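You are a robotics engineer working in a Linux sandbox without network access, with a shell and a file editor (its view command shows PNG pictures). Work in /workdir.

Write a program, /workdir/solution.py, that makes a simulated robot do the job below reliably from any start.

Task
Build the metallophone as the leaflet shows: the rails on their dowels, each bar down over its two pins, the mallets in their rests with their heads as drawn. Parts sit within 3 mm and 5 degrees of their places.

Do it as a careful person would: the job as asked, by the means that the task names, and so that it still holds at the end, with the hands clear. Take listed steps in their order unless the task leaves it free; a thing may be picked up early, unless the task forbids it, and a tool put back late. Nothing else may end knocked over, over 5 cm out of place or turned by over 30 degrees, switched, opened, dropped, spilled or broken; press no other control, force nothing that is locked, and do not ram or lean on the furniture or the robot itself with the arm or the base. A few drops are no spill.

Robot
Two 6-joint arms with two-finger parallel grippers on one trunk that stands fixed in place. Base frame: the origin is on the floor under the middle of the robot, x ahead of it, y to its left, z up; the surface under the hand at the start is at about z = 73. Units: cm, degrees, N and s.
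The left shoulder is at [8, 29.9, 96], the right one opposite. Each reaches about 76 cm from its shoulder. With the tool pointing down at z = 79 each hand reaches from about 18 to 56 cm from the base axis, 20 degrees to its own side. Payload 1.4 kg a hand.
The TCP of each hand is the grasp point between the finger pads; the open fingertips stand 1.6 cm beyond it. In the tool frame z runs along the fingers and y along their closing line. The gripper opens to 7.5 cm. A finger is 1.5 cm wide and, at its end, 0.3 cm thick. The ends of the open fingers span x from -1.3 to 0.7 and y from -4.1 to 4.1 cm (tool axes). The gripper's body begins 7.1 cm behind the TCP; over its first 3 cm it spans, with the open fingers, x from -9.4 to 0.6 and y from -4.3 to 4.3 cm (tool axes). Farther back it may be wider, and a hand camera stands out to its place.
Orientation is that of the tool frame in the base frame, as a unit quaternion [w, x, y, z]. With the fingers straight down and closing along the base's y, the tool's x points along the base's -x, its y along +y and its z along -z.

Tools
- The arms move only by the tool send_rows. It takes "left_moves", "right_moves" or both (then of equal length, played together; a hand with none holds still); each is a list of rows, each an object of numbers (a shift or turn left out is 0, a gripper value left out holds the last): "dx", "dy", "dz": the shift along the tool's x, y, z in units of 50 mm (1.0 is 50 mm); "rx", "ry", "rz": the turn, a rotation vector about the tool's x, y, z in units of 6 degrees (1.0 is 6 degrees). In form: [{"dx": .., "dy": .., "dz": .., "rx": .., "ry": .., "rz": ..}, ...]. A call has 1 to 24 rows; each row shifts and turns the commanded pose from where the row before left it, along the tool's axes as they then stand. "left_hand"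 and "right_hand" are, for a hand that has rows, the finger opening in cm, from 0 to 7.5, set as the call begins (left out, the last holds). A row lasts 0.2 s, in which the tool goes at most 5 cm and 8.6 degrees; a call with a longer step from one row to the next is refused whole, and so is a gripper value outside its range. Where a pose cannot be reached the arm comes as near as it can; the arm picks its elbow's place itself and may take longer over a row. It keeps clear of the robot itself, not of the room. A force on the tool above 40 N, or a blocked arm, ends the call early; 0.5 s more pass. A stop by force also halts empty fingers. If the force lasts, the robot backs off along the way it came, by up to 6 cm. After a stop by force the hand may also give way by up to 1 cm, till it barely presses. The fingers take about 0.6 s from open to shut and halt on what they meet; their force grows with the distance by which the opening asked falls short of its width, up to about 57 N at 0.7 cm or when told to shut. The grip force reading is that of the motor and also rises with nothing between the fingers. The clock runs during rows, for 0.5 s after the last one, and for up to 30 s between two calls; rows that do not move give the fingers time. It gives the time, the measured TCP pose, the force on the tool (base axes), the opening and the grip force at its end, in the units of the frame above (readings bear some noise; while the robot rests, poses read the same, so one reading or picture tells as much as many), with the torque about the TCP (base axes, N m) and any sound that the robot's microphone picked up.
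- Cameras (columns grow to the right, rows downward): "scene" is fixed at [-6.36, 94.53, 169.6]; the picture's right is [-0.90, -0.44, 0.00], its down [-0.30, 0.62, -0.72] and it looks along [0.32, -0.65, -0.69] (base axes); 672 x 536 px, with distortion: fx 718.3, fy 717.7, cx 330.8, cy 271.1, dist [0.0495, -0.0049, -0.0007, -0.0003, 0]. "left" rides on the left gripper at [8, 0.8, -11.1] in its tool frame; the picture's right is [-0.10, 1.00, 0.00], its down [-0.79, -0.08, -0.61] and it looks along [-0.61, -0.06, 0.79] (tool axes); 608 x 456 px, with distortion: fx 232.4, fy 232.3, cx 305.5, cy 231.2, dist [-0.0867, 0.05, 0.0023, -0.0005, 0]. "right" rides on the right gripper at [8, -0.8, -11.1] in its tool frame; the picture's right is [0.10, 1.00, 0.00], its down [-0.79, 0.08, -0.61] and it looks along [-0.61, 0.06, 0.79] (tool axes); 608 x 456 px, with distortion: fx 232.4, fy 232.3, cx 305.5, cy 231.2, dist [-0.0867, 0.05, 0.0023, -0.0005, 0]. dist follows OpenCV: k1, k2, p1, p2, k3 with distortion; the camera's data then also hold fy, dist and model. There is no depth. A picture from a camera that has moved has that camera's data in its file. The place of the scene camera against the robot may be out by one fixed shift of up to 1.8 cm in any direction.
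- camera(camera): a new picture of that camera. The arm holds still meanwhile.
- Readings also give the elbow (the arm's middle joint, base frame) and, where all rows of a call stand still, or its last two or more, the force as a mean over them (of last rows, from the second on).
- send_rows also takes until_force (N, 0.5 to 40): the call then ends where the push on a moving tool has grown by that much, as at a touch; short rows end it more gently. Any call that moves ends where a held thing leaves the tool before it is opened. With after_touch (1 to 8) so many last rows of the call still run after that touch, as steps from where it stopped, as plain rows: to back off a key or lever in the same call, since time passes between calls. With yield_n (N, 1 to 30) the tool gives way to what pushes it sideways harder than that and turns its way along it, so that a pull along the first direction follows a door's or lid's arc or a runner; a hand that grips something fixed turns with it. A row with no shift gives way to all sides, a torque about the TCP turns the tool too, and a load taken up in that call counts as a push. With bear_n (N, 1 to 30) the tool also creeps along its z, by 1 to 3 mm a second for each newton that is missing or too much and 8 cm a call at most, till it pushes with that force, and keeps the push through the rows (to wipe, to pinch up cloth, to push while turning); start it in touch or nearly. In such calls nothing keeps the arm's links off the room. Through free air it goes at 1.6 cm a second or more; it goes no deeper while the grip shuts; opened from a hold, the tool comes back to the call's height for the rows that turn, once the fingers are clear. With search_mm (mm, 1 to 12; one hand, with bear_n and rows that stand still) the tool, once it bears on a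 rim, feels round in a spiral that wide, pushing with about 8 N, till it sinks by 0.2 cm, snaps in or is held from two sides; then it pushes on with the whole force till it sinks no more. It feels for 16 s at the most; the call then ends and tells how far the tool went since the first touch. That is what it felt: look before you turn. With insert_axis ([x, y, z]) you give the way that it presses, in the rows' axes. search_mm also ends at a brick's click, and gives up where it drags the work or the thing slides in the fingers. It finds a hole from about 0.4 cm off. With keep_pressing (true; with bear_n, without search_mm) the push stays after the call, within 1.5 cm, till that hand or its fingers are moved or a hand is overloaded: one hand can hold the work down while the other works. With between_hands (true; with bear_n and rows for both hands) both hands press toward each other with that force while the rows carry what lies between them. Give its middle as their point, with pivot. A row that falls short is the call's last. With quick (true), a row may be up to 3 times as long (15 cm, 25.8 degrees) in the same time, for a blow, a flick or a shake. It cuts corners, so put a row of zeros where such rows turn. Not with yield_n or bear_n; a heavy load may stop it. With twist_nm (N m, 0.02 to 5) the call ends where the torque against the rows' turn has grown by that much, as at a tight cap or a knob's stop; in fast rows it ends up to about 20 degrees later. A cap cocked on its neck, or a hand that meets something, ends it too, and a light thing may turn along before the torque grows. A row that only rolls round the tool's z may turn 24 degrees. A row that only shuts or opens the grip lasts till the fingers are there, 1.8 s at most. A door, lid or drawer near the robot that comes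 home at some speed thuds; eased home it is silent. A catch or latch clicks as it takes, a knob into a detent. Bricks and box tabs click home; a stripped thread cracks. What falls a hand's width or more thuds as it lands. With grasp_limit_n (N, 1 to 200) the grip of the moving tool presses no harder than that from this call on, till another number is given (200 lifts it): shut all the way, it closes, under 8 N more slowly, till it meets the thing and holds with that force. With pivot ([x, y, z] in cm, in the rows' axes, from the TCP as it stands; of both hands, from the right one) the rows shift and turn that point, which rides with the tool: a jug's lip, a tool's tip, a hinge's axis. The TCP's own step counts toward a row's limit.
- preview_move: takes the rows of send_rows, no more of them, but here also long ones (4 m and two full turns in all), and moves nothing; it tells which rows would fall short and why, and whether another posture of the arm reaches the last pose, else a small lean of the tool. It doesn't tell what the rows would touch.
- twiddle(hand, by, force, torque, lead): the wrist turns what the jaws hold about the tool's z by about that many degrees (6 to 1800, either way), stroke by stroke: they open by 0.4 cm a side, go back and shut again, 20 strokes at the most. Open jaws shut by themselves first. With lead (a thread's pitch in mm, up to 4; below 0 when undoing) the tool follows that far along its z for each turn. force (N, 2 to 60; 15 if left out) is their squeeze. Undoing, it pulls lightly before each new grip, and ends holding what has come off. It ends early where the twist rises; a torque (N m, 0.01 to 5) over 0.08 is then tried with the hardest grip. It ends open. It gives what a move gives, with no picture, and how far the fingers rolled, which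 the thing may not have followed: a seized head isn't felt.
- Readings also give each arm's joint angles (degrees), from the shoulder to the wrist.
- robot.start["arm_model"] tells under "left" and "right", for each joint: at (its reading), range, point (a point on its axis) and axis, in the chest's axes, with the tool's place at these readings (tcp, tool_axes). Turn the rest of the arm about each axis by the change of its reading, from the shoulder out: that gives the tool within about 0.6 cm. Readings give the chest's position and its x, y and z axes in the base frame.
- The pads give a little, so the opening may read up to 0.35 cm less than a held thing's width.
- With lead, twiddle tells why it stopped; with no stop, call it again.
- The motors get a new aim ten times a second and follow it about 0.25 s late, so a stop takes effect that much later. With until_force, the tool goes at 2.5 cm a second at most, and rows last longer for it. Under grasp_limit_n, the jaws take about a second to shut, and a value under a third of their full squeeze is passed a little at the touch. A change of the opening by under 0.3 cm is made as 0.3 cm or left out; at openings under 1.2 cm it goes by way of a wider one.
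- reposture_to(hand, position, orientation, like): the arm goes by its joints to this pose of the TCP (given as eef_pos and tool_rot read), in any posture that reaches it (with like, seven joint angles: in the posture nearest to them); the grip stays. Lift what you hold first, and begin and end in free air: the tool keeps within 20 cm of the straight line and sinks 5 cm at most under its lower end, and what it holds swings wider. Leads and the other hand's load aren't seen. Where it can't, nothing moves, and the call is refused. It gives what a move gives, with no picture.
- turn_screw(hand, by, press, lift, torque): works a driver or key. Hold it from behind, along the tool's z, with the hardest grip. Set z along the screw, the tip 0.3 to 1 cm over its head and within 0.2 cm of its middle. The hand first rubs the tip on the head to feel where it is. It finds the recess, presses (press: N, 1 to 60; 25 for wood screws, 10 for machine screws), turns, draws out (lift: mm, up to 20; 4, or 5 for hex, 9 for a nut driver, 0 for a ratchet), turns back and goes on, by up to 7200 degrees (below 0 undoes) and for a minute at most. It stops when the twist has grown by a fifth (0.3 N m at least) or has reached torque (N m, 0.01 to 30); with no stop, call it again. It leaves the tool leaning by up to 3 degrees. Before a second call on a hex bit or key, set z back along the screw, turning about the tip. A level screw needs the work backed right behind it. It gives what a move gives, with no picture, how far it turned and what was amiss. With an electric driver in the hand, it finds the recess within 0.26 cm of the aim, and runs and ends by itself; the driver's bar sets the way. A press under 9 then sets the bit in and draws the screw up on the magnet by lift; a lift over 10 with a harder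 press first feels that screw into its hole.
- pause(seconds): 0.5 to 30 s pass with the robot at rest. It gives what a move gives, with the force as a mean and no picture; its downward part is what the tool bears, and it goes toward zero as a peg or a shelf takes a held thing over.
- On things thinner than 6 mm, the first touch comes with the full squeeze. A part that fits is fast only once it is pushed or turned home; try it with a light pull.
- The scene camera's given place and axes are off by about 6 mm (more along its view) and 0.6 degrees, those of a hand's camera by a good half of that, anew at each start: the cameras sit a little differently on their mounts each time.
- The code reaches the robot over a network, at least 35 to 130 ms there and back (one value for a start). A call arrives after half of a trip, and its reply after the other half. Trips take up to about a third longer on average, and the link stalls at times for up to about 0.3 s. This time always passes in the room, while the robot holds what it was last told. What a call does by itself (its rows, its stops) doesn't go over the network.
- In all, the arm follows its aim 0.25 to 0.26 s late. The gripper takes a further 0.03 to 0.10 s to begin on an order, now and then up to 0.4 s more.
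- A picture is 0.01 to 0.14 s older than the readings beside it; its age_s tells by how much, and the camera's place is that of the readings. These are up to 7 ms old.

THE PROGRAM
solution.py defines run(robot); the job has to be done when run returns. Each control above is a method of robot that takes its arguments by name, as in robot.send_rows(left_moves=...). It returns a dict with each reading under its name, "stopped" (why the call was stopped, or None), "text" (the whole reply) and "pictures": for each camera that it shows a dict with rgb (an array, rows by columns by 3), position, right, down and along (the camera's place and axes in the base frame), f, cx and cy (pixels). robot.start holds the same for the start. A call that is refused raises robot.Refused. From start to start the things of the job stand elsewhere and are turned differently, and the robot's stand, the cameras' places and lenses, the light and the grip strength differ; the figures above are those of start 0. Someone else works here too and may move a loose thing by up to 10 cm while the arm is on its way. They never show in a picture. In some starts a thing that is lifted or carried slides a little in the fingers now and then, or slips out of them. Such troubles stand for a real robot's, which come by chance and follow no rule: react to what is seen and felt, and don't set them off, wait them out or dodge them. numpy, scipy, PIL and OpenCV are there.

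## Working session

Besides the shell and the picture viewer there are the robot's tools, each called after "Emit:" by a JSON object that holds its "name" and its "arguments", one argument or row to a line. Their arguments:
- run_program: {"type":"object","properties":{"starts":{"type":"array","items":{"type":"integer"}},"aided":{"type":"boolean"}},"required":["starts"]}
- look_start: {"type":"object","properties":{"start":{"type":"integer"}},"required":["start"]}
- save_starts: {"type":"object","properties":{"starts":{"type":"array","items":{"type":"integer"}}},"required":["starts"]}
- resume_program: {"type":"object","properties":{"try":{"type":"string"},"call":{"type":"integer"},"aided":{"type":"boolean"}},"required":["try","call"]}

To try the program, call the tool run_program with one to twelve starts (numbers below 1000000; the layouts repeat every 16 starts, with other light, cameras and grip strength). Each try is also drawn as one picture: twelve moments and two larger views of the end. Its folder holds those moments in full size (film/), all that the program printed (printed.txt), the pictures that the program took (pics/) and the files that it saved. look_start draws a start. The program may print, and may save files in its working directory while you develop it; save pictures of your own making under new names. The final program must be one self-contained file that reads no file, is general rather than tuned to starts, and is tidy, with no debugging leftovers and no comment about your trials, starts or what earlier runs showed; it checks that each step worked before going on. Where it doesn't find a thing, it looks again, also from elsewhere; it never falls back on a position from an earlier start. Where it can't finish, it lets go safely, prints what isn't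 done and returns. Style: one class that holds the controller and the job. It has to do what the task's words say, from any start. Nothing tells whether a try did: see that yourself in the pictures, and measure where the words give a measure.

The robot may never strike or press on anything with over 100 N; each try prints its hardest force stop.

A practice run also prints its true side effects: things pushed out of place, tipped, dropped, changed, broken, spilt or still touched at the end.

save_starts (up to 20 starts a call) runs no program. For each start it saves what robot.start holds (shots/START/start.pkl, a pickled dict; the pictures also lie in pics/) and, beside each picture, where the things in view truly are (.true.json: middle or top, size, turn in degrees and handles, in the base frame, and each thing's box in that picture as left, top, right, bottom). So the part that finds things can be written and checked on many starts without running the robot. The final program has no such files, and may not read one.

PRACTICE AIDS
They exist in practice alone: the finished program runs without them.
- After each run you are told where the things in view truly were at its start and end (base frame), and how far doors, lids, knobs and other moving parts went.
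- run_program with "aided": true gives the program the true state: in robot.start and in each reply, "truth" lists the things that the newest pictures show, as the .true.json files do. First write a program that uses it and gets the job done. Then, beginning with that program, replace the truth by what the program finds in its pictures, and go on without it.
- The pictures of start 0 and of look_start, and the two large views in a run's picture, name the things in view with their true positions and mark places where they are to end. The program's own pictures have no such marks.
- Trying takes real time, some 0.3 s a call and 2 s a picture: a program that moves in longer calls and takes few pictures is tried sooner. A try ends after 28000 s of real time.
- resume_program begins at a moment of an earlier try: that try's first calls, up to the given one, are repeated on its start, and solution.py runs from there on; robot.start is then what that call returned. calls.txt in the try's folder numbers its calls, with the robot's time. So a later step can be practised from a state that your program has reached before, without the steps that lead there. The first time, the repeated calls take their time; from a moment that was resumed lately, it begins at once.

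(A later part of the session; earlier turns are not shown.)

Emit:
{"name": "run_program", "arguments": {
  "starts": [65,68,73,75,76,77,78,66]
}}

```text
start 65: the program ran to its end; ended at 763 s after 396 calls; force stops 0; side effects: none; picture: runs/025_start65/film.png
truly, at the start (base frame, cm): pin rail middle [33.7, 4.0, 75.3], turned -90.0 degrees; pin rail middle [28.5, 4.0, 75.3], turned -90.0 degrees; tone bar middle [44.4, -24.5, 75.3], turned 0.0 degrees; tone bar middle [49.8, 32.5, 75.3], turned 0.0 degrees; tone bar middle [55.2, -24.5, 75.3], turned 0.0 degrees; tone bar middle [39.0, 32.5, 75.3], turned 0.0 degrees; tone bar middle [39.0, -24.5, 75.3], turned 0.0 degrees; tone bar middle [55.2, 32.5, 75.3], turned 0.0 degrees; tone bar middle [49.8, -24.5, 75.3], turned 0.0 degrees; tone bar middle [44.4, 32.5, 75.3], turned 0.0 degrees; lesson mallet middle [30.4, 32.0, 75.4], turned 90.0 degrees; lesson mallet middle [30.4, -24.0, 75.4], turned -90.0 degrees; metallophone work board middle [41.5, 4.0, 74.4], turned -90.0 degrees; metallophone sound box middle [47.3, 4.0, 76.2], turned -90.0 degrees
truly, at the end (base frame, cm): pin rail middle [53.7, 4.1, 78.7], turned -92.0 degrees; pin rail middle [47.4, 4.1, 78.7], turned -88.0 degrees; tone bar middle [50.6, 17.4, 79.1], turned -90.0 degrees; tone bar middle [50.6, 13.7, 79.1], turned -90.0 degrees; tone bar middle [50.7, 9.9, 79.1], turned -89.0 degrees; tone bar middle [50.5, 6.0, 79.1], turned -90.0 degrees; tone bar middle [50.6, 2.2, 79.1], turned -89.0 degrees; tone bar middle [50.6, -1.7, 79.1], turned -89.0 degrees; tone bar middle [50.5, -5.5, 79.1], turned -89.0 degrees; tone bar middle [50.5, -9.3, 79.1], turned -89.0 degrees; lesson mallet middle [42.3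, 4.1, 76.2], turned 91.0 degrees; lesson mallet middle [39.5, 4.1, 76.2], turned -90.0 degrees; yellow choir t-shirt middle [58.0, -50.4, 76.3], its own corners (two of the hem, then the upper outer ends) [[51.4, -50.7, 73.1], [57.1, -50.9, 73.1], [60.8, -60.2, 73.1], [52.3, -42.6, 73.6]], the middle of its top edge [66.2, -51.0, 73.2], 20% lying open; orange record cloth middle [57.8, 56.3, 75.0], its own corners [[56.5, 55.5, 73.1], [50.5, 49.1, 73.6], [64.5, 50.0, 73.1], [62.0, 63.8, 73.1]], 29% lying open; workbench lamp switch middle [20.8, -65.2, 63.3], turned to 7.0 degrees (shut -7.0, open 7.0)
truly, parts that move: workbench lamp switch turns from -7 (shut) to 7 (open) degrees: 7 at the start, 7 to 7 on the way, 7 at the end
  0.3 -0. ] | 0.81/117 [-0.2  0.4  0. ] | 0.84/124 [-0.1  0.4 -0. ] | 0.77/62 [-0.   0.6  0. ]
395  754 review blue bar True 0.85/55 [0.8 0.4 0. ] | 0.80/62 [0.8 0.5 0. ] | 0.84/61 [0.6 0.5 0. ] | 0.83/117 [0.8 0.5 0. ]
395  754 review purple bar True 0.84/79 [ 0.1  0.3 -0. ] | 0.70/23 [-0.5  0.4 -0. ] | 0.79/27 [-0.3  0.4 -0. ] | 0.79/107 [-0.1  0.6  0. ]
395  754 review pink bar True 0.83/79 [ 0.2  0.4 -0.4] | 0.82/31 [-0.1  0.5 -0. ] | 0.85/34 [-0.2  0.3 -0. ] | 0.77/55 [0.1 0.8 0. ]
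395  754 review mallet True 0.86/94 [-0.8  0.8  0.6  0.8 -0.   0. ] | 0.84/91 [-0.7  1.   1.   1.   0.   0. ] | 0.81/85 [-0.3  0.7  1.3  0.7  0.   0. ] | 0.84/91 [-1.   0.8  0.9  0.8  0.   0. ]
395  754 review mallet True 0.83/92 [ 0.   0.5 -0.1  0.5 -0.  -0. ] | 0.84/91 [-0.   0.4 -0.4  0.4  0.   0. ] | 0.84/88 [0.3 0.2 0.  0.2 0.  0. ] | 0.82/91 [-0.2  0.7 -0.7  0.7  0.   0. ]
The metallophone is built.
                                                                                                                                                                                                                                                                                                                                                                                                                                                                                                                                                                                                                                                                                                                                                                                                                                                                                                                                                                                                                                                                                                                                                                                                                                                                                                                                                                                                                                                                                                                                                            
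BRIEF {'ROUTE': 13, 'STOP': 2, 'CIRCLE': 2, 'LOWER FAILED': 2}
calls 396 pictures 155 clock 763.2

start 68: the program ran to its end; ended at 840 s after 397 calls; force stops 0; side effects: none; picture: runs/025_start68/film.png
truly, at the start (base frame, cm): pin rail middle [38.7, 4.0, 75.3], turned -90.0 degrees; pin rail middle [33.5, 4.0, 75.3], turned -90.0 degrees; tone bar middle [49.4, -24.5, 75.3], turned 0.0 degrees; tone bar middle [54.8, 32.5, 75.3], turned 0.0 degrees; tone bar middle [60.2, -24.5, 75.3], turned 0.0 degrees; tone bar middle [44.0, 32.5, 75.3], turned 0.0 degrees; tone bar middle [44.0, -24.5, 75.3], turned 0.0 degrees; tone bar middle [60.2, 32.5, 75.3], turned 0.0 degrees; tone bar middle [54.8, -24.5, 75.3], turned 0.0 degrees; tone bar middle [49.4, 32.5, 75.3], turned 0.0 degrees; lesson mallet middle [35.4, 32.0, 75.4], turned 90.0 degrees; lesson mallet middle [35.4, -24.0, 75.4], turned -90.0 degrees; metallophone work board middle [46.5, 4.0, 74.4], turned -90.0 degrees; metallophone sound box middle [52.3, 4.0, 76.2], turned -90.0 degrees
truly, at the end (base frame, cm): pin rail middle [58.7, 4.0, 78.7], turned -92.0 degrees; pin rail middle [52.3, 4.1, 78.7], turned -88.0 degrees; tone bar middle [55.5, 17.5, 79.1], turned -90.0 degrees; tone bar middle [55.6, 13.7, 79.1], turned -90.0 degrees; tone bar middle [55.5, 9.9, 79.1], turned -90.0 degrees; tone bar middle [55.6, 6.1, 79.1], turned -90.0 degrees; tone bar middle [55.5, 2.3, 79.1], turned -90.0 degrees; tone bar middle [55.5, -1.6, 79.1], turned -90.0 degrees; tone bar middle [55.4, -5.6, 79.1], turned -90.0 degrees; tone bar middle [55.4, -9.3, 79.1], turned -90.0 degrees; lesson mallet middle [47.3, 4.1, 76.2], turned 90.0 degrees; lesson mallet middle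 [44.6, 4.1, 76.2], turned -90.0 degrees; workbench lamp switch middle [25.8, -65.2, 63.3], turned to 7.0 degrees (shut -7.0, open 7.0); yellow choir t-shirt middle [63.0, -50.4, 76.3], its own corners (two of the hem, then the upper outer ends) [[56.4, -50.7, 73.1], [62.0, -50.9, 73.1], [65.8, -60.3, 73.1], [57.2, -42.6, 73.6]], the middle of its top edge [71.2, -51.0, 73.2], 20% lying open
truly, parts that move: workbench lamp switch turns from -7 (shut) to 7 (open) degrees: 7 at the start, 7 to 7 on the way, 7 at the end
view teal bar True 0.81/57 [-0.6  1.4 -0. ] | 0.82/118 [-0.7  1.5 -0. ] | 0.85/125 [-0.4  1.4 -0. ] | 0.77/62 [-0.3  1.6  0. ]
396  830 review blue bar True 0.82/68 [-0.9  0.7 -0. ] | 0.80/63 [-0.9  0.6 -0. ] | 0.85/68 [-0.8  0.6 -0. ] | 0.80/66 [-0.8  0.8 -0. ]
396  830 review purple bar True 0.83/81 [-1.1 -0.  -0. ] | 0.58/17 [-1.3 -0.2 -0. ] | 0.83/21 [-0.2 -0.5  5.3] | 0.77/103 [-1.1 -0.2 -0. ]
396  830 review pink bar True 0.86/76 [-0.6  0.3 -0.3] | 0.77/27 [-0.3  0.1 -0. ] | 0.83/29 [-0.9  0.  -0. ] | 0.81/56 [-0.6  0.4  0. ]
396  830 review mallet True 0.85/94 [-0.   0.9  0.7  0.9  0.   0. ] | 0.84/91 [0.1 1.  1.  1.  0.  0. ] | 0.82/89 [0.7 0.8 1.7 0.8 0.  0. ] | 0.84/93 [-0.1  1.1  1.   1.1  0.   0. ]
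396  830 review mallet True 0.84/93 [0.8 0.8 0.8 0.8 0.  0. ] | 0.83/92 [0.9 0.9 1.  0.9 0.  0. ] | 0.84/93 [1.3 0.9 1.4 0.9 0.  0. ] | 0.84/93 [0.8 1.2 0.7 1.2 0.  0. ]
The metallophone is built.
                                                                                                                                                                                                                                                                                                                                                                                                                                                                                                                                                                                                                                                                                                                                                                                                                                                                                                                                                                                                                                                                                                                                                                                                                                                                                                                                                                                                                                                                                                                                                            
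BRIEF {'ROUTE': 15, 'BOX MOVED': 2, 'STOP': 6}
calls 397 pictures 149 clock 840.0

start 73: the program ran to its end; ended at 876 s after 449 calls; force stops 0; side effects: none; picture: runs/025_start73/film.png
truly, at the start (base frame, cm): pin rail middle [33.7, -6.0, 75.3], turned -90.0 degrees; pin rail middle [28.5, -6.0, 75.3], turned -90.0 degrees; tone bar middle [44.4, -34.5, 75.3], turned 0.0 degrees; tone bar middle [49.8, 22.5, 75.3], turned 0.0 degrees; tone bar middle [55.2, -34.5, 75.3], turned 0.0 degrees; tone bar middle [39.0, 22.5, 75.3], turned 0.0 degrees; tone bar middle [39.0, -34.5, 75.3], turned 0.0 degrees; tone bar middle [55.2, 22.5, 75.3], turned 0.0 degrees; tone bar middle [49.8, -34.5, 75.3], turned 0.0 degrees; tone bar middle [44.4, 22.5, 75.3], turned 0.0 degrees; lesson mallet middle [30.4, 22.0, 75.4], turned 90.0 degrees; lesson mallet middle [30.4, -34.0, 75.4], turned -90.0 degrees; metallophone work board middle [41.5, -6.0, 74.4], turned -90.0 degrees; metallophone sound box middle [47.3, -6.0, 76.2], turned -90.0 degrees; metallophone leaflet middle [70.7, -15.1, 86.3], turned -91.0 degrees
truly, at the end (base frame, cm): pin rail middle [53.7, -5.9, 78.7], turned -92.0 degrees; pin rail middle [47.4, -5.9, 78.7], turned -88.0 degrees; tone bar middle [50.5, 7.5, 79.1], turned -90.0 degrees; tone bar middle [50.7, 3.7, 79.1], turned -90.0 degrees; tone bar middle [50.5, -0.1, 79.1], turned -90.0 degrees; tone bar middle [50.7, -3.9, 79.1], turned -90.0 degrees; tone bar middle [50.5, -7.8, 79.1], turned -89.0 degrees; tone bar middle [50.5, -11.6, 79.1], turned -90.0 degrees; tone bar middle [50.5, -15.5, 79.1], turned -90.0 degrees; tone bar middle [50.5, -19.3, 79.1], turned -90.0 degrees; lesson mallet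 middle [42.4, -5.9, 76.2], turned 90.0 degrees; lesson mallet middle [39.5, -5.9, 76.2], turned -91.0 degrees; orange record cloth middle [57.8, 46.3, 75.0], its own corners [[56.5, 45.5, 73.1], [50.5, 39.1, 73.6], [64.5, 40.0, 73.1], [62.0, 53.8, 73.1]], 29% lying open; yellow choir t-shirt middle [58.0, -60.4, 76.3], its own corners (two of the hem, then the upper outer ends) [[51.4, -60.7, 73.1], [57.1, -60.9, 73.1], [60.8, -70.2, 73.1], [52.3, -52.6, 73.6]], the middle of its top edge [66.2, -61.0, 73.2], 20% lying open; metallophone work board middle [41.5, -6.0, 74.4], turned -90.0 degrees
0. ] | 0.85/123 [-0.5  1.  -0. ] | 0.81/53 [-0.  1.  0.]
448  867 review blue bar True 0.80/72 [-0.3  0.6 -0. ] | 0.79/49 [-0.1  0.5 -0. ] | 0.84/50 [0.1 0.5 0. ] | 0.83/106 [0.5 0.5 0. ]
448  867 review purple bar True 0.79/77 [-0.9  0.8 -0. ] | 0.74/36 [-1.   0.4 -0. ] | 0.80/35 [-0.8  0.3 -0. ] | 0.83/100 [-0.3  0.6 -0. ]
448  867 review pink bar True 0.86/77 [-0.4  0.1 -0.7] | 0.84/53 [-0.6  0.5 -0. ] | 0.83/54 [-0.6  0.2 -0. ] | 0.85/50 [-0.3  0.6 -0. ]
448  867 review mallet True 0.86/94 [0.7 1.  0.8 1.  0.  0. ] | 0.85/93 [0.8 1.1 1.  1.1 0.  0. ] | 0.83/90 [1.3 1.  1.8 1.  0.  0. ] | 0.84/93 [0.4 1.2 0.6 1.2 0.  0. ]
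448  867 review mallet True 0.83/90 [-0.9  0.5  0.4  0.5  0.   0. ] | 0.84/90 [-0.8  0.3  0.5  0.3  0.   0. ] | 0.84/89 [-0.5  0.3  0.9  0.3  0.   0. ] | 0.84/92 [-0.9  0.6  0.3  0.5  0.   0. ]
The metallophone is built.
                                                                                                                                                                                                                                                                                                                                                                                                                                                                                                                                                                                                                                                                                                                                                                                                                                                                                                                                                                                                                                                                                                                                                                                                                                                                                                                                                                                                                                                                                                                                                            
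BRIEF {'ROUTE': 15, 'FIND': 1, 'PICK FAILED': 1, 'CIRCLE': 2, 'LOWER FAILED': 1, 'SEAT FAILED': 1, 'STOP': 3}
calls 449 pictures 177 clock 876.2

start 75: the program ran to its end; ended at 1057 s after 589 calls; force stops 0; side effects: none; picture: runs/025_start75/film.png
truly, at the start (base frame, cm): pin rail middle [28.7, 9.0, 75.3], turned -90.0 degrees; pin rail middle [23.5, 9.0, 75.3], turned -90.0 degrees; tone bar middle [39.4, -19.5, 75.3], turned 0.0 degrees; tone bar middle [44.8, 37.5, 75.3], turned 0.0 degrees; tone bar middle [50.2, -19.5, 75.3], turned 0.0 degrees; tone bar middle [34.0, 37.5, 75.3], turned 0.0 degrees; tone bar middle [34.0, -19.5, 75.3], turned 0.0 degrees; tone bar middle [50.2, 37.5, 75.3], turned 0.0 degrees; tone bar middle [44.8, -19.5, 75.3], turned 0.0 degrees; tone bar middle [39.4, 37.5, 75.3], turned 0.0 degrees; lesson mallet middle [25.4, 37.0, 75.4], turned 90.0 degrees; lesson mallet middle [25.4, -19.0, 75.4], turned -90.0 degrees; metallophone work board middle [36.5, 9.0, 74.4], turned -90.0 degrees; metallophone sound box middle [42.3, 9.0, 76.2], turned -90.0 degrees
truly, at the end (base frame, cm): pin rail middle [48.7, 9.0, 78.7], turned -92.0 degrees; pin rail middle [42.4, 9.0, 78.7], turned -88.0 degrees; tone bar middle [45.5, 22.4, 79.1], turned -90.0 degrees; tone bar middle [45.6, 18.7, 79.1], turned -90.0 degrees; tone bar middle [45.7, 14.9, 79.1], turned -90.0 degrees; tone bar middle [45.6, 11.0, 79.1], turned -90.0 degrees; tone bar middle [45.7, 7.2, 79.1], turned -90.0 degrees; tone bar middle [45.5, 3.3, 79.1], turned -90.0 degrees; tone bar middle [45.6, -0.4, 79.1], turned -90.0 degrees; tone bar middle [45.7, -4.3, 79.1], turned -90.0 degrees; lesson mallet middle [37.4, 9.1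, 76.2], turned 91.0 degrees; lesson mallet middle [34.6, 9.1, 76.2], turned -90.0 degrees; yellow choir t-shirt middle [53.0, -45.4, 76.3], its own corners (two of the hem, then the upper outer ends) [[46.4, -45.7, 73.1], [52.0, -45.9, 73.1], [55.8, -55.3, 73.1], [47.2, -37.6, 73.6]], the middle of its top edge [61.2, -46.0, 73.2], 20% lying open; metallophone work board middle [36.5, 9.0, 74.4], turned -90.0 degrees; orange record cloth middle [52.8, 61.3, 75.0], its own corners [[51.5, 60.5, 73.1], [45.5, 54.0, 73.6], [59.5, 55.0, 73.1], [57.0, 68.8, 73.1]], 29% lying open; metallophone sound box middle [42.3, 9.0, 76.2], turned -90.0 degrees
0. ] | 0.83/112 [1.2 0.6 0. ] | 0.83/119 [0.6 0.7 0. ] | 0.86/54 [1.2 0.9 0. ]
588 1047 review blue bar True 0.85/55 [-0.1 -0.2  0. ] | 0.84/56 [-0.1 -0.2  0. ] | 0.80/62 [-0.8 -0.1 -0. ] | 0.83/85 [-0.1  0.1  0. ]
588 1047 review purple bar True 0.85/53 [ 0.6  1.  -0. ] | 0.78/17 [ 0.3  0.6 -0. ] | 0.69/30 [-0.   0.8 -0. ] | 0.82/102 [0.1 1.4 0. ]
588 1047 review pink bar True 0.79/72 [ 1.4  0.5 -0.1] | 0.81/26 [1.4 0.3 0. ] | 0.81/33 [0.5 0.1 0. ] | 0.85/48 [1.3 0.7 0. ]
588 1047 review mallet True 0.78/87 [ 0.3  0.9 -0.5  0.9 -0.  -0. ] | 0.82/91 [0.2 0.7 0.1 0.7 0.  0. ] | 0.83/87 [0.5 1.  0.4 1.  0.  0. ] | 0.82/60 [ 0.5  1.1 -0.1  1.1 -0.  -0. ]
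588 1047 review mallet False 0.82/91 [-0.2  0.8  0.9  0.8 -0.  -0. ] | 0.83/92 [-0.1  0.8  1.1  0.8  0.   0. ] | 0.84/91 [0.2 0.9 2.  0.9 0.  0. ] | 0.83/92 [-0.1  1.   1.   1.  -0.   0. ]
Not in place: mallet.
                                                                                                                                                                                                                                                                                                                                                                                                                                                                                                                                                                                                                                                                                                                                                                                                                                                                                                                                                                                                                                                                                                                                                                                                                                                                                                                                                                                                                                                                                                                                                            
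BRIEF {'ROUTE': 19, 'FIND': 1, 'PICK FAILED': 2, 'STOP': 2, 'CIRCLE': 1, 'LOWER FAILED': 2}
calls 589 pictures 242 clock 1056.6

start 76: the program ran to its end; ended at 659 s after 338 calls; force stops 0; side effects: none; picture: runs/025_start76/film.png
truly, at the start (base frame, cm): pin rail middle [28.7, 4.0, 75.3], turned -90.0 degrees; pin rail middle [23.5, 4.0, 75.3], turned -90.0 degrees; tone bar middle [39.4, -24.5, 75.3], turned 0.0 degrees; tone bar middle [44.8, 32.5, 75.3], turned 0.0 degrees; tone bar middle [50.2, -24.5, 75.3], turned 0.0 degrees; tone bar middle [34.0, 32.5, 75.3], turned 0.0 degrees; tone bar middle [34.0, -24.5, 75.3], turned 0.0 degrees; tone bar middle [50.2, 32.5, 75.3], turned 0.0 degrees; tone bar middle [44.8, -24.5, 75.3], turned 0.0 degrees; tone bar middle [39.4, 32.5, 75.3], turned 0.0 degrees; lesson mallet middle [25.4, 32.0, 75.4], turned 90.0 degrees; lesson mallet middle [25.4, -24.0, 75.4], turned -90.0 degrees; metallophone work board middle [36.5, 4.0, 74.4], turned -90.0 degrees; metallophone sound box middle [42.3, 4.0, 76.2], turned -90.0 degrees; orange record cloth middle [52.8, 56.3, 75.0], its own corners [[51.5, 55.5, 73.1], [45.5, 49.0, 73.6], [59.5, 50.0, 73.1], [57.0, 63.8, 73.1]], 29% lying open
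truly, at the end (base frame, cm): pin rail middle [42.4, 4.1, 78.7], turned -88.0 degrees; pin rail middle [48.7, 4.1, 78.7], turned 88.0 degrees; tone bar middle [45.4, 17.5, 79.1], turned -90.0 degrees; tone bar middle [45.6, 13.7, 79.1], turned -90.0 degrees; tone bar middle [45.6, 9.9, 79.1], turned -90.0 degrees; tone bar middle [45.6, 6.1, 79.1], turned -90.0 degrees; tone bar middle [45.5, 2.2, 79.1], turned -90.0 degrees; tone bar middle [45.6, -1.7, 79.1], turned -90.0 degrees; tone bar middle [45.4, -5.5, 79.1], turned -90.0 degrees; tone bar middle [45.6, -9.3, 79.1], turned -90.0 degrees; lesson mallet middle [37.3, 4.1, 76.2], turned 91.0 degrees; lesson mallet middle [34.5, 4.0, 76.2], turned -90.0 degrees; yellow choir t-shirt middle [53.0, -50.4, 76.3], its own corners (two of the hem, then the upper outer ends) [[46.4, -50.7, 73.1], [52.0, -50.9, 73.1], [55.8, -60.3, 73.1], [47.2, -42.6, 73.6]], the middle of its top edge [61.2, -51.0, 73.2], 20% lying open; orange record cloth middle [52.8, 56.3, 75.0], its own corners [[51.5, 55.5, 73.1], [45.5, 49.0, 73.6], [59.5, 50.0, 73.1], [57.0, 63.8, 73.1]], 29% lying open; metallophone work board middle [36.5, 4.0, 74.4], turned -90.0 degrees
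650 review teal bar True 0.85/58 [ 0.2  0.6 -0. ] | 0.82/112 [0.4 1.  0. ] | 0.82/120 [-0.5  1.   0. ] | 0.85/57 [0.4 1.1 0. ]
337  650 review blue bar True 0.86/56 [1.1 0.  0. ] | 0.85/56 [0.9 0.1 0. ] | 0.83/64 [0.2 0.3 0. ] | 0.84/107 [0.9 0.3 0. ]
337  650 review purple bar True 0.81/62 [-0.5 -0.   0. ] | 0.81/24 [-0.8  0.2 -0. ] | 0.73/42 [-1.2  0.1 -0. ] | 0.83/103 [-0.4  0.4 -0. ]
337  650 review pink bar True 0.70/74 [ 0.7  0.6 -0. ] | 0.84/33 [0.8 0.3 0. ] | 0.79/31 [-0.2  0.1 -0. ] | 0.85/44 [1.1 0.6 0. ]
337  650 review mallet True 0.77/85 [ 0.8  0.2  0.5  0.2 -0.  -0. ] | 0.76/84 [ 0.4  0.1 -0.4  0.1 -0.  -0. ] | 0.83/88 [0.9 0.4 0.2 0.4 0.  0. ] | 0.81/90 [ 0.7  0.4 -0.4  0.4  0.   0. ]
337  650 review mallet True 0.81/89 [-0.1  0.9  0.9  0.9 -0.   0. ] | 0.83/92 [-0.1  1.1  1.   1.1  0.   0. ] | 0.82/89 [0.6 1.2 1.9 1.2 0.  0. ] | 0.83/92 [-0.2  1.1  0.9  1.1  0.   0. ]
The metallophone is built.
                                                                                                                                                                                                                                                                                                                                                                                                                                                                                                                                                                                                                                                                                                                                                                                                                                                                                                                                                                                                                                                                                                                                                                                                                                                                                                                                                                                                                                                                                                                                    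                        
BRIEF {'ROUTE': 12, 'locate failed': 3}
calls 338 pictures 129 clock 659.0

start 77: the program ran to its end; ended at 767 s after 378 calls; force stops 0; side effects: none; picture: runs/025_start77/film.png
truly, at the start (base frame, cm): pin rail middle [33.7, 9.0, 75.3], turned -90.0 degrees; pin rail middle [28.5, 9.0, 75.3], turned -90.0 degrees; tone bar middle [44.4, -19.5, 75.3], turned 0.0 degrees; tone bar middle [49.8, 37.5, 75.3], turned 0.0 degrees; tone bar middle [55.2, -19.5, 75.3], turned 0.0 degrees; tone bar middle [39.0, 37.5, 75.3], turned 0.0 degrees; tone bar middle [39.0, -19.5, 75.3], turned 0.0 degrees; tone bar middle [55.2, 37.5, 75.3], turned 0.0 degrees; tone bar middle [49.8, -19.5, 75.3], turned 0.0 degrees; tone bar middle [44.4, 37.5, 75.3], turned 0.0 degrees; lesson mallet middle [30.4, 37.0, 75.4], turned 90.0 degrees; lesson mallet middle [30.4, -19.0, 75.4], turned -90.0 degrees; metallophone work board middle [41.5, 9.0, 74.4], turned -90.0 degrees; metallophone sound box middle [47.3, 9.0, 76.2], turned -90.0 degrees
truly, at the end (base frame, cm): pin rail middle [53.7, 9.1, 78.7], turned -92.0 degrees; pin rail middle [47.4, 9.0, 78.7], turned -88.0 degrees; tone bar middle [50.4, 22.5, 79.1], turned -90.0 degrees; tone bar middle [50.5, 18.7, 79.1], turned -90.0 degrees; tone bar middle [50.6, 14.9, 79.1], turned -90.0 degrees; tone bar middle [50.5, 11.1, 79.1], turned -90.0 degrees; tone bar middle [50.5, 7.2, 79.1], turned -89.0 degrees; tone bar middle [50.6, 3.4, 79.1], turned -89.0 degrees; tone bar middle [50.5, -0.5, 79.1], turned -90.0 degrees; tone bar middle [50.6, -4.4, 79.1], turned -90.0 degrees; lesson mallet middle [42.3, 9.0, 76.2], turned 90.0 degrees; lesson mallet middle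 [39.5, 9.1, 76.2], turned -89.0 degrees; yellow choir t-shirt middle [58.0, -45.4, 76.3], its own corners (two of the hem, then the upper outer ends) [[51.4, -45.7, 73.1], [57.1, -45.9, 73.1], [60.8, -55.2, 73.1], [52.3, -37.6, 73.6]], the middle of its top edge [66.2, -46.0, 73.2], 20% lying open; workbench lamp switch middle [20.8, -60.2, 63.3], turned to 7.0 degrees (shut -7.0, open 7.0); metallophone work board middle [41.5, 9.0, 74.4], turned -90.0 degrees; metallophone sound box middle [47.3, 9.0, 76.2], turned -90.0 degrees
truly, parts that move: workbench lamp switch turns from -7 (shut) to 7 (open) degrees: 7 at the start, 7 to 7 on the way, 7 at the end
7  757 review teal bar True 0.83/53 [ 0.2  0.3 -0. ] | 0.83/111 [0.5 0.5 0. ] | 0.83/121 [-0.5  0.5 -0. ] | 0.80/65 [-0.4  0.5  0. ]
377  757 review blue bar True 0.84/54 [ 1.2  0.8 -0. ] | 0.84/54 [1.1 0.7 0. ] | 0.84/66 [0.4 1.  0. ] | 0.81/114 [0.5 1.  0. ]
377  757 review purple bar True 0.85/79 [-0. -0. -0.] | 0.64/20 [-0.1  0.1 -0. ] | 0.72/28 [-0.6 -0.1 -0. ] | 0.73/99 [-0.2  0.3  0. ]
377  757 review pink bar True 0.81/88 [1.3 0.4 0. ] | 0.85/49 [1.6 0.  0. ] | 0.80/43 [ 0.9 -0.1  0. ] | 0.78/55 [1.4 0.4 0. ]
377  757 review mallet True 0.82/91 [ 0.1  0.8 -0.9  0.8  0.   0. ] | 0.83/92 [ 0.  1. -1.  1.  0.  0.] | 0.83/87 [ 0.5  0.9 -0.5  0.9  0.   0. ] | 0.85/55 [ 0.2  1.  -1.   1.  -0.  -0. ]
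377  757 review mallet True 0.85/94 [ 0.3 -0.3 -0.  -0.3  0.   0. ] | 0.85/94 [0.5 0.  0.1 0.  0.  0. ] | 0.83/87 [ 1.   1.1  1.   1.1 -0.  -0. ] | 0.84/92 [0.5 0.1 0.2 0.1 0.  0. ]
The metallophone is built.
                                                                                                                                                                                                                                                                                                                                                                                                                                                                                                                                                                                                                                                                                                                                                                                                                                                                                                                                                                                                                                                                                                                                                                                                                                                                                                                                                                                                                                                                                                                                                            
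BRIEF {'ROUTE': 14, 'STOP': 4, 'CIRCLE': 1}
calls 378 pictures 145 clock 766.8

start 78: the program ran to its end; ended at 765 s after 392 calls; force stops 0; side effects: none; picture: runs/025_start78/film.png
truly, at the start (base frame, cm): pin rail middle [33.7, 4.0, 75.3], turned -90.0 degrees; pin rail middle [28.5, 4.0, 75.3], turned -90.0 degrees; tone bar middle [44.4, -24.5, 75.3], turned 0.0 degrees; tone bar middle [49.8, 32.5, 75.3], turned 0.0 degrees; tone bar middle [55.2, -24.5, 75.3], turned 0.0 degrees; tone bar middle [39.0, 32.5, 75.3], turned 0.0 degrees; tone bar middle [39.0, -24.5, 75.3], turned 0.0 degrees; tone bar middle [55.2, 32.5, 75.3], turned 0.0 degrees; tone bar middle [49.8, -24.5, 75.3], turned 0.0 degrees; tone bar middle [44.4, 32.5, 75.3], turned 0.0 degrees; lesson mallet middle [30.4, 32.0, 75.4], turned 90.0 degrees; lesson mallet middle [30.4, -24.0, 75.4], turned -90.0 degrees; metallophone work board middle [41.5, 4.0, 74.4], turned -90.0 degrees; metallophone sound box middle [47.3, 4.0, 76.2], turned -90.0 degrees
truly, at the end (base frame, cm): pin rail middle [53.7, 4.0, 78.7], turned -92.0 degrees; pin rail middle [47.4, 4.0, 78.7], turned -88.0 degrees; tone bar middle [50.5, 17.4, 79.1], turned -91.0 degrees; tone bar middle [50.6, 13.7, 79.1], turned -90.0 degrees; tone bar middle [50.5, 9.9, 79.1], turned -90.0 degrees; tone bar middle [50.6, 6.0, 79.1], turned -90.0 degrees; tone bar middle [50.6, 2.2, 79.1], turned -90.0 degrees; tone bar middle [50.7, -1.6, 79.1], turned -90.0 degrees; tone bar middle [50.4, -5.5, 79.1], turned -90.0 degrees; tone bar middle [50.7, -9.4, 79.1], turned -90.0 degrees; lesson mallet middle [42.3, 4.1, 76.2], turned 91.0 degrees; lesson mallet middle [39.5, 4.1, 76.2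], turned -89.0 degrees; yellow choir t-shirt middle [58.0, -50.4, 76.3], its own corners (two of the hem, then the upper outer ends) [[51.4, -50.7, 73.1], [57.0, -50.9, 73.1], [60.8, -60.3, 73.1], [52.2, -42.6, 73.6]], the middle of its top edge [66.2, -51.0, 73.2], 20% lying open; orange record cloth middle [57.8, 56.3, 75.0], its own corners [[56.5, 55.5, 73.1], [50.5, 49.0, 73.6], [64.5, 50.0, 73.1], [62.0, 63.8, 73.1]], 29% lying open; workbench lamp switch middle [20.8, -65.2, 63.3], turned to 7.0 degrees (shut -7.0, open 7.0)
truly, parts that move: workbench lamp switch turns from -7 (shut) to 7 (open) degrees: 7 at the start, 7 to 7 on the way, 7 at the end
 review teal bar True 0.85/52 [ 0.6  0.5 -0. ] | 0.77/113 [0.3 0.8 0. ] | 0.82/117 [0.  0.7 0. ] | 0.78/64 [0.3 0.9 0. ]
391  756 review blue bar True 0.85/55 [ 1.4  0.7 -0. ] | 0.81/63 [1.3 0.7 0. ] | 0.82/61 [0.8 0.7 0. ] | 0.84/84 [1.3 1.1 0. ]
391  756 review purple bar True 0.84/78 [-1.   0.5 -0. ] | 0.71/29 [-1.9  0.2 -0. ] | 0.74/36 [-1.6  0.1 -0. ] | 0.84/114 [-1.5  0.8 -0. ]
391  756 review pink bar True 0.70/77 [1.1 0.4 0. ] | 0.81/32 [ 0.6 -0.2  0. ] | 0.82/33 [ 0.4 -0.2  0. ] | 0.83/59 [1.2 0.2 0. ]
391  756 review mallet True 0.79/88 [ 0.8  1.   0.2  1.  -0.  -0. ] | 0.82/88 [ 0.6  1.1 -0.4  1.1  0.   0. ] | 0.83/89 [1.  1.1 0.1 1.1 0.  0. ] | 0.84/93 [ 0.8  1.3 -0.5  1.3  0.   0. ]
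391  756 review mallet True 0.84/92 [-0.5  0.5  0.7  0.5 -0.   0. ] | 0.83/89 [-0.4  0.7  0.8  0.7  0.   0. ] | 0.83/88 [0.2 0.9 1.6 0.9 0.  0. ] | 0.84/90 [-0.4  0.8  1.1  0.8  0.   0. ]
The metallophone is built.
                                                                                                                                                                                                                                                                                                                                                                                                                                                                                                                                                                                                                                                                                                                                                                                                                                                                                                                                                                                                                                                                                                                                                                                                                                                                                                                                                                                                                                                                                                                                                            
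BRIEF {'ROUTE': 14, 'STOP': 3, 'CIRCLE': 1}
calls 392 pictures 150 clock 764.6

start 66: the program ran to its end; ended at 1072 s after 517 calls; force stops 0; side effects: none; picture: runs/025_start66/film.png
truly, at the start (base frame, cm): pin rail middle [43.7, 4.0, 75.3], turned -90.0 degrees; pin rail middle [38.5, 4.0, 75.3], turned -90.0 degrees; tone bar middle [54.4, -24.5, 75.3], turned 0.0 degrees; tone bar middle [59.8, 32.5, 75.3], turned 0.0 degrees; tone bar middle [65.2, -24.5, 75.3], turned 0.0 degrees; tone bar middle [49.0, 32.5, 75.3], turned 0.0 degrees; tone bar middle [49.0, -24.5, 75.3], turned 0.0 degrees; tone bar middle [65.2, 32.5, 75.3], turned 0.0 degrees; tone bar middle [59.8, -24.5, 75.3], turned 0.0 degrees; tone bar middle [54.4, 32.5, 75.3], turned 0.0 degrees; lesson mallet middle [40.4, 32.0, 75.4], turned 90.0 degrees; lesson mallet middle [40.4, -24.0, 75.4], turned -90.0 degrees; metallophone work board middle [51.5, 4.0, 74.4], turned -90.0 degrees; metallophone sound box middle [57.3, 4.0, 76.2], turned -90.0 degrees; workbench lamp switch middle [30.8, -65.2, 63.3], turned to 7.0 degrees (shut -7.0, open 7.0)
truly, at the end (base frame, cm): pin rail middle [57.3, 4.1, 78.7], turned -88.0 degrees; pin rail middle [63.7, 4.1, 78.7], turned -93.0 degrees; tone bar middle [60.5, 17.5, 79.1], turned -90.0 degrees; tone bar middle [60.7, 13.7, 79.1], turned -90.0 degrees; tone bar middle [60.6, 9.9, 79.1], turned -90.0 degrees; tone bar middle [60.5, 6.0, 79.1], turned -90.0 degrees; tone bar middle [60.4, 2.2, 79.1], turned -90.0 degrees; tone bar middle [60.5, -1.6, 79.1], turned -90.0 degrees; tone bar middle [60.5, -5.5, 79.1], turned -90.0 degrees; tone bar middle [60.5, -9.3, 79.1], turned -90.0 degrees; lesson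 mallet middle [52.3, 4.0, 76.2], turned 90.0 degrees; lesson mallet middle [49.5, 4.2, 76.2], turned -90.0 degrees; workbench lamp switch middle [30.8, -65.2, 63.3], turned to 7.0 degrees (shut -7.0, open 7.0)
truly, parts that move: workbench lamp switch turns from -7 (shut) to 7 (open) degrees: 7 at the start, 7 to 7 on the way, 7 at the end
.82/121 [-1.6  1.  -0. ] | 0.82/120 [-1.7  0.9 -0. ] | 0.83/67 [-1.9  0.9  0. ]
516 1062 review blue bar True 0.79/77 [-1.   0.7 -0. ] | 0.83/64 [-0.3  0.6  0. ] | 0.85/66 [-0.6  0.5  0. ] | 0.84/72 [-0.7  0.7  0. ]
516 1062 review purple bar True 0.81/91 [-0.9  0.4 -0. ] | 0.76/37 [-0.7  0.1  0. ] | 0.74/33 [-0.6 -0.   0. ] | 0.85/114 [-1.   0.3  0. ]
516 1062 review pink bar True 0.85/71 [-0.5  0.1 -0.4] | 0.83/42 [-0.8  0.2 -0. ] | 0.83/42 [-0.7  0.  -0. ] | 0.85/54 [-0.9  0.4 -0. ]
516 1062 review mallet True 0.83/91 [-0.3  1.1 -0.6  1.1  0.   0. ] | 0.83/87 [0.3 1.2 0.  1.2 0.  0. ] | 0.84/87 [ 0.2  1.2 -0.1  1.2  0.   0. ] | 0.85/89 [-0.   1.5 -0.5  1.5  0.   0. ]
516 1062 review mallet True 0.85/92 [ 0.5 -0.5 -0.3 -0.5  0.   0. ] | 0.83/86 [ 1.2 -0.2  0.7 -0.2  0.   0. ] | 0.83/86 [ 1.1 -0.2  0.7 -0.2  0.   0. ] | 0.84/89 [ 0.7 -0.1  0.3 -0.1  0.   0. ]
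The metallophone is built.
                                                                                                                                                                                                                                                                                                                                                                                                                                                                                                                                                                                                                                                                                                                                                                                                                                                                                                                                                                                                                                                                                                                                                                                                                                                                                                                                                                                                                                                                                                                                                            
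BRIEF {'ROUTE': 17, 'CIRCLE': 1, 'STOP': 8, 'LOWER FAILED': 2}
calls 517 pictures 201 clock 1071.9
```

```bash
cd /workdir; for r in 65 68 73 75 76 77 78 66; do echo "== $r"; grep -E "DROPP|FAIL|CIRCLE|FIND|ABAN|HANDED|!!|NONE|failed|MOVED|NOT F|review mallet False" runs/025_start$r/printed.txt | grep -v BRIEF | cut -c1-150; done; cat runs/025*/printed.txt | grep " shut " | awk '{print $4,$5,$NF=="flush"?"F":"-",$0}' | sed -e 's/ *[0-9]* *[0-9]* *shut.*amiss//' | tr -d '[]' | awk '{k=$3; n[k]++; for(i=4;i<=6;i++){s[k,i]+=$i; q[k,i]+=$i*$i; if($i<lo[k,i])lo[k,i]=$i; if($i>hi[k,i])hi[k,i]=$i}} END{for(k in n){printf "%s n=%d",k,n[k]; for(i=4;i<=6;i++)printf " | %.2f +- %.2f (%.2f..%.2f)",s[k,i]/n[k],sqrt(q[k,i]/n[k]-(s[k,i]/n[k])^2),lo[k,i],hi[k,i]; print ""}}'
```

```text
== 65
158  335   CIRCLE
160  341   LOWER FAILED
174  361   CIRCLE
176  367   LOWER FAILED
== 68
 18   64    BOX MOVED cam 0.72/1072 d0.14/0.3 box 0.62 4.8,2.1,0.2
 40  100    BOX MOVED cam 0.76/963 d0.02/0.1 box 0.65 0.9,-1.0,0.8
== 73
 15   59 FIND rail [-7.82 -0.01 -0.  ]
 20   71  PICK FAILED 7.51
157  314   CIRCLE
159  320   LOWER FAILED
161  323  SEAT FAILED
222  436   CIRCLE
== 75
 44  105 FIND rail [-13.01   0.01   0.  ]
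 49  116  PICK FAILED 7.47
296  569   CIRCLE
298  575   LOWER FAILED
375  706  PICK FAILED 1.98
415  756   LOWER FAILED
475  851 review mallet False 0.81/87 [ 0.4  0.   1.9  0.  -0.  -0. ] | 0.81/89 [0.7 0.8 4.  0.7 1.6 3.6] | 0.84/92 [0.4 0.5 4.8 0.4 2.2 6.4] | 0.82/68
542  965 review mallet False 0.79/86 [ 0.1  0.5  2.5  0.4 -0.  -0. ] | 0.83/92 [-0.   1.   4.3  0.9  1.9  4.4] | 0.84/92 [-0.3  0.7  5.2  0.5  2.   6.
588 1047 review mallet False 0.82/91 [-0.2  0.8  0.9  0.8 -0.  -0. ] | 0.83/92 [-0.1  0.8  1.1  0.8  0.   0. ] | 0.84/91 [0.2 0.9 2.  0.9 0.  0. ] | 0
== 76
 49  122    locate failed right cam 0.68/44 d0.00/0.0
 49  122    locate failed right cam 0.67/45 d0.00/0.0
 49  122    locate failed right cam 0.67/47 d0.00/0.0
== 77
193  420   CIRCLE
== 78
255  518   CIRCLE
== 66
 64  161   CIRCLE
396  876   LOWER FAILED
457  956   LOWER FAILED
F n=15 | 0.02 +- 0.06 (-0.10..0.19) | 0.02 +- 0.04 (-0.06..0.10) | 0.05 +- 0.05 (-0.02..0.12)
- n=101 | -0.03 +- 0.09 (-0.36..0.14) | 0.00 +- 0.08 (-0.16..0.20) | -0.03 +- 0.10 (-0.60..0.17)
```

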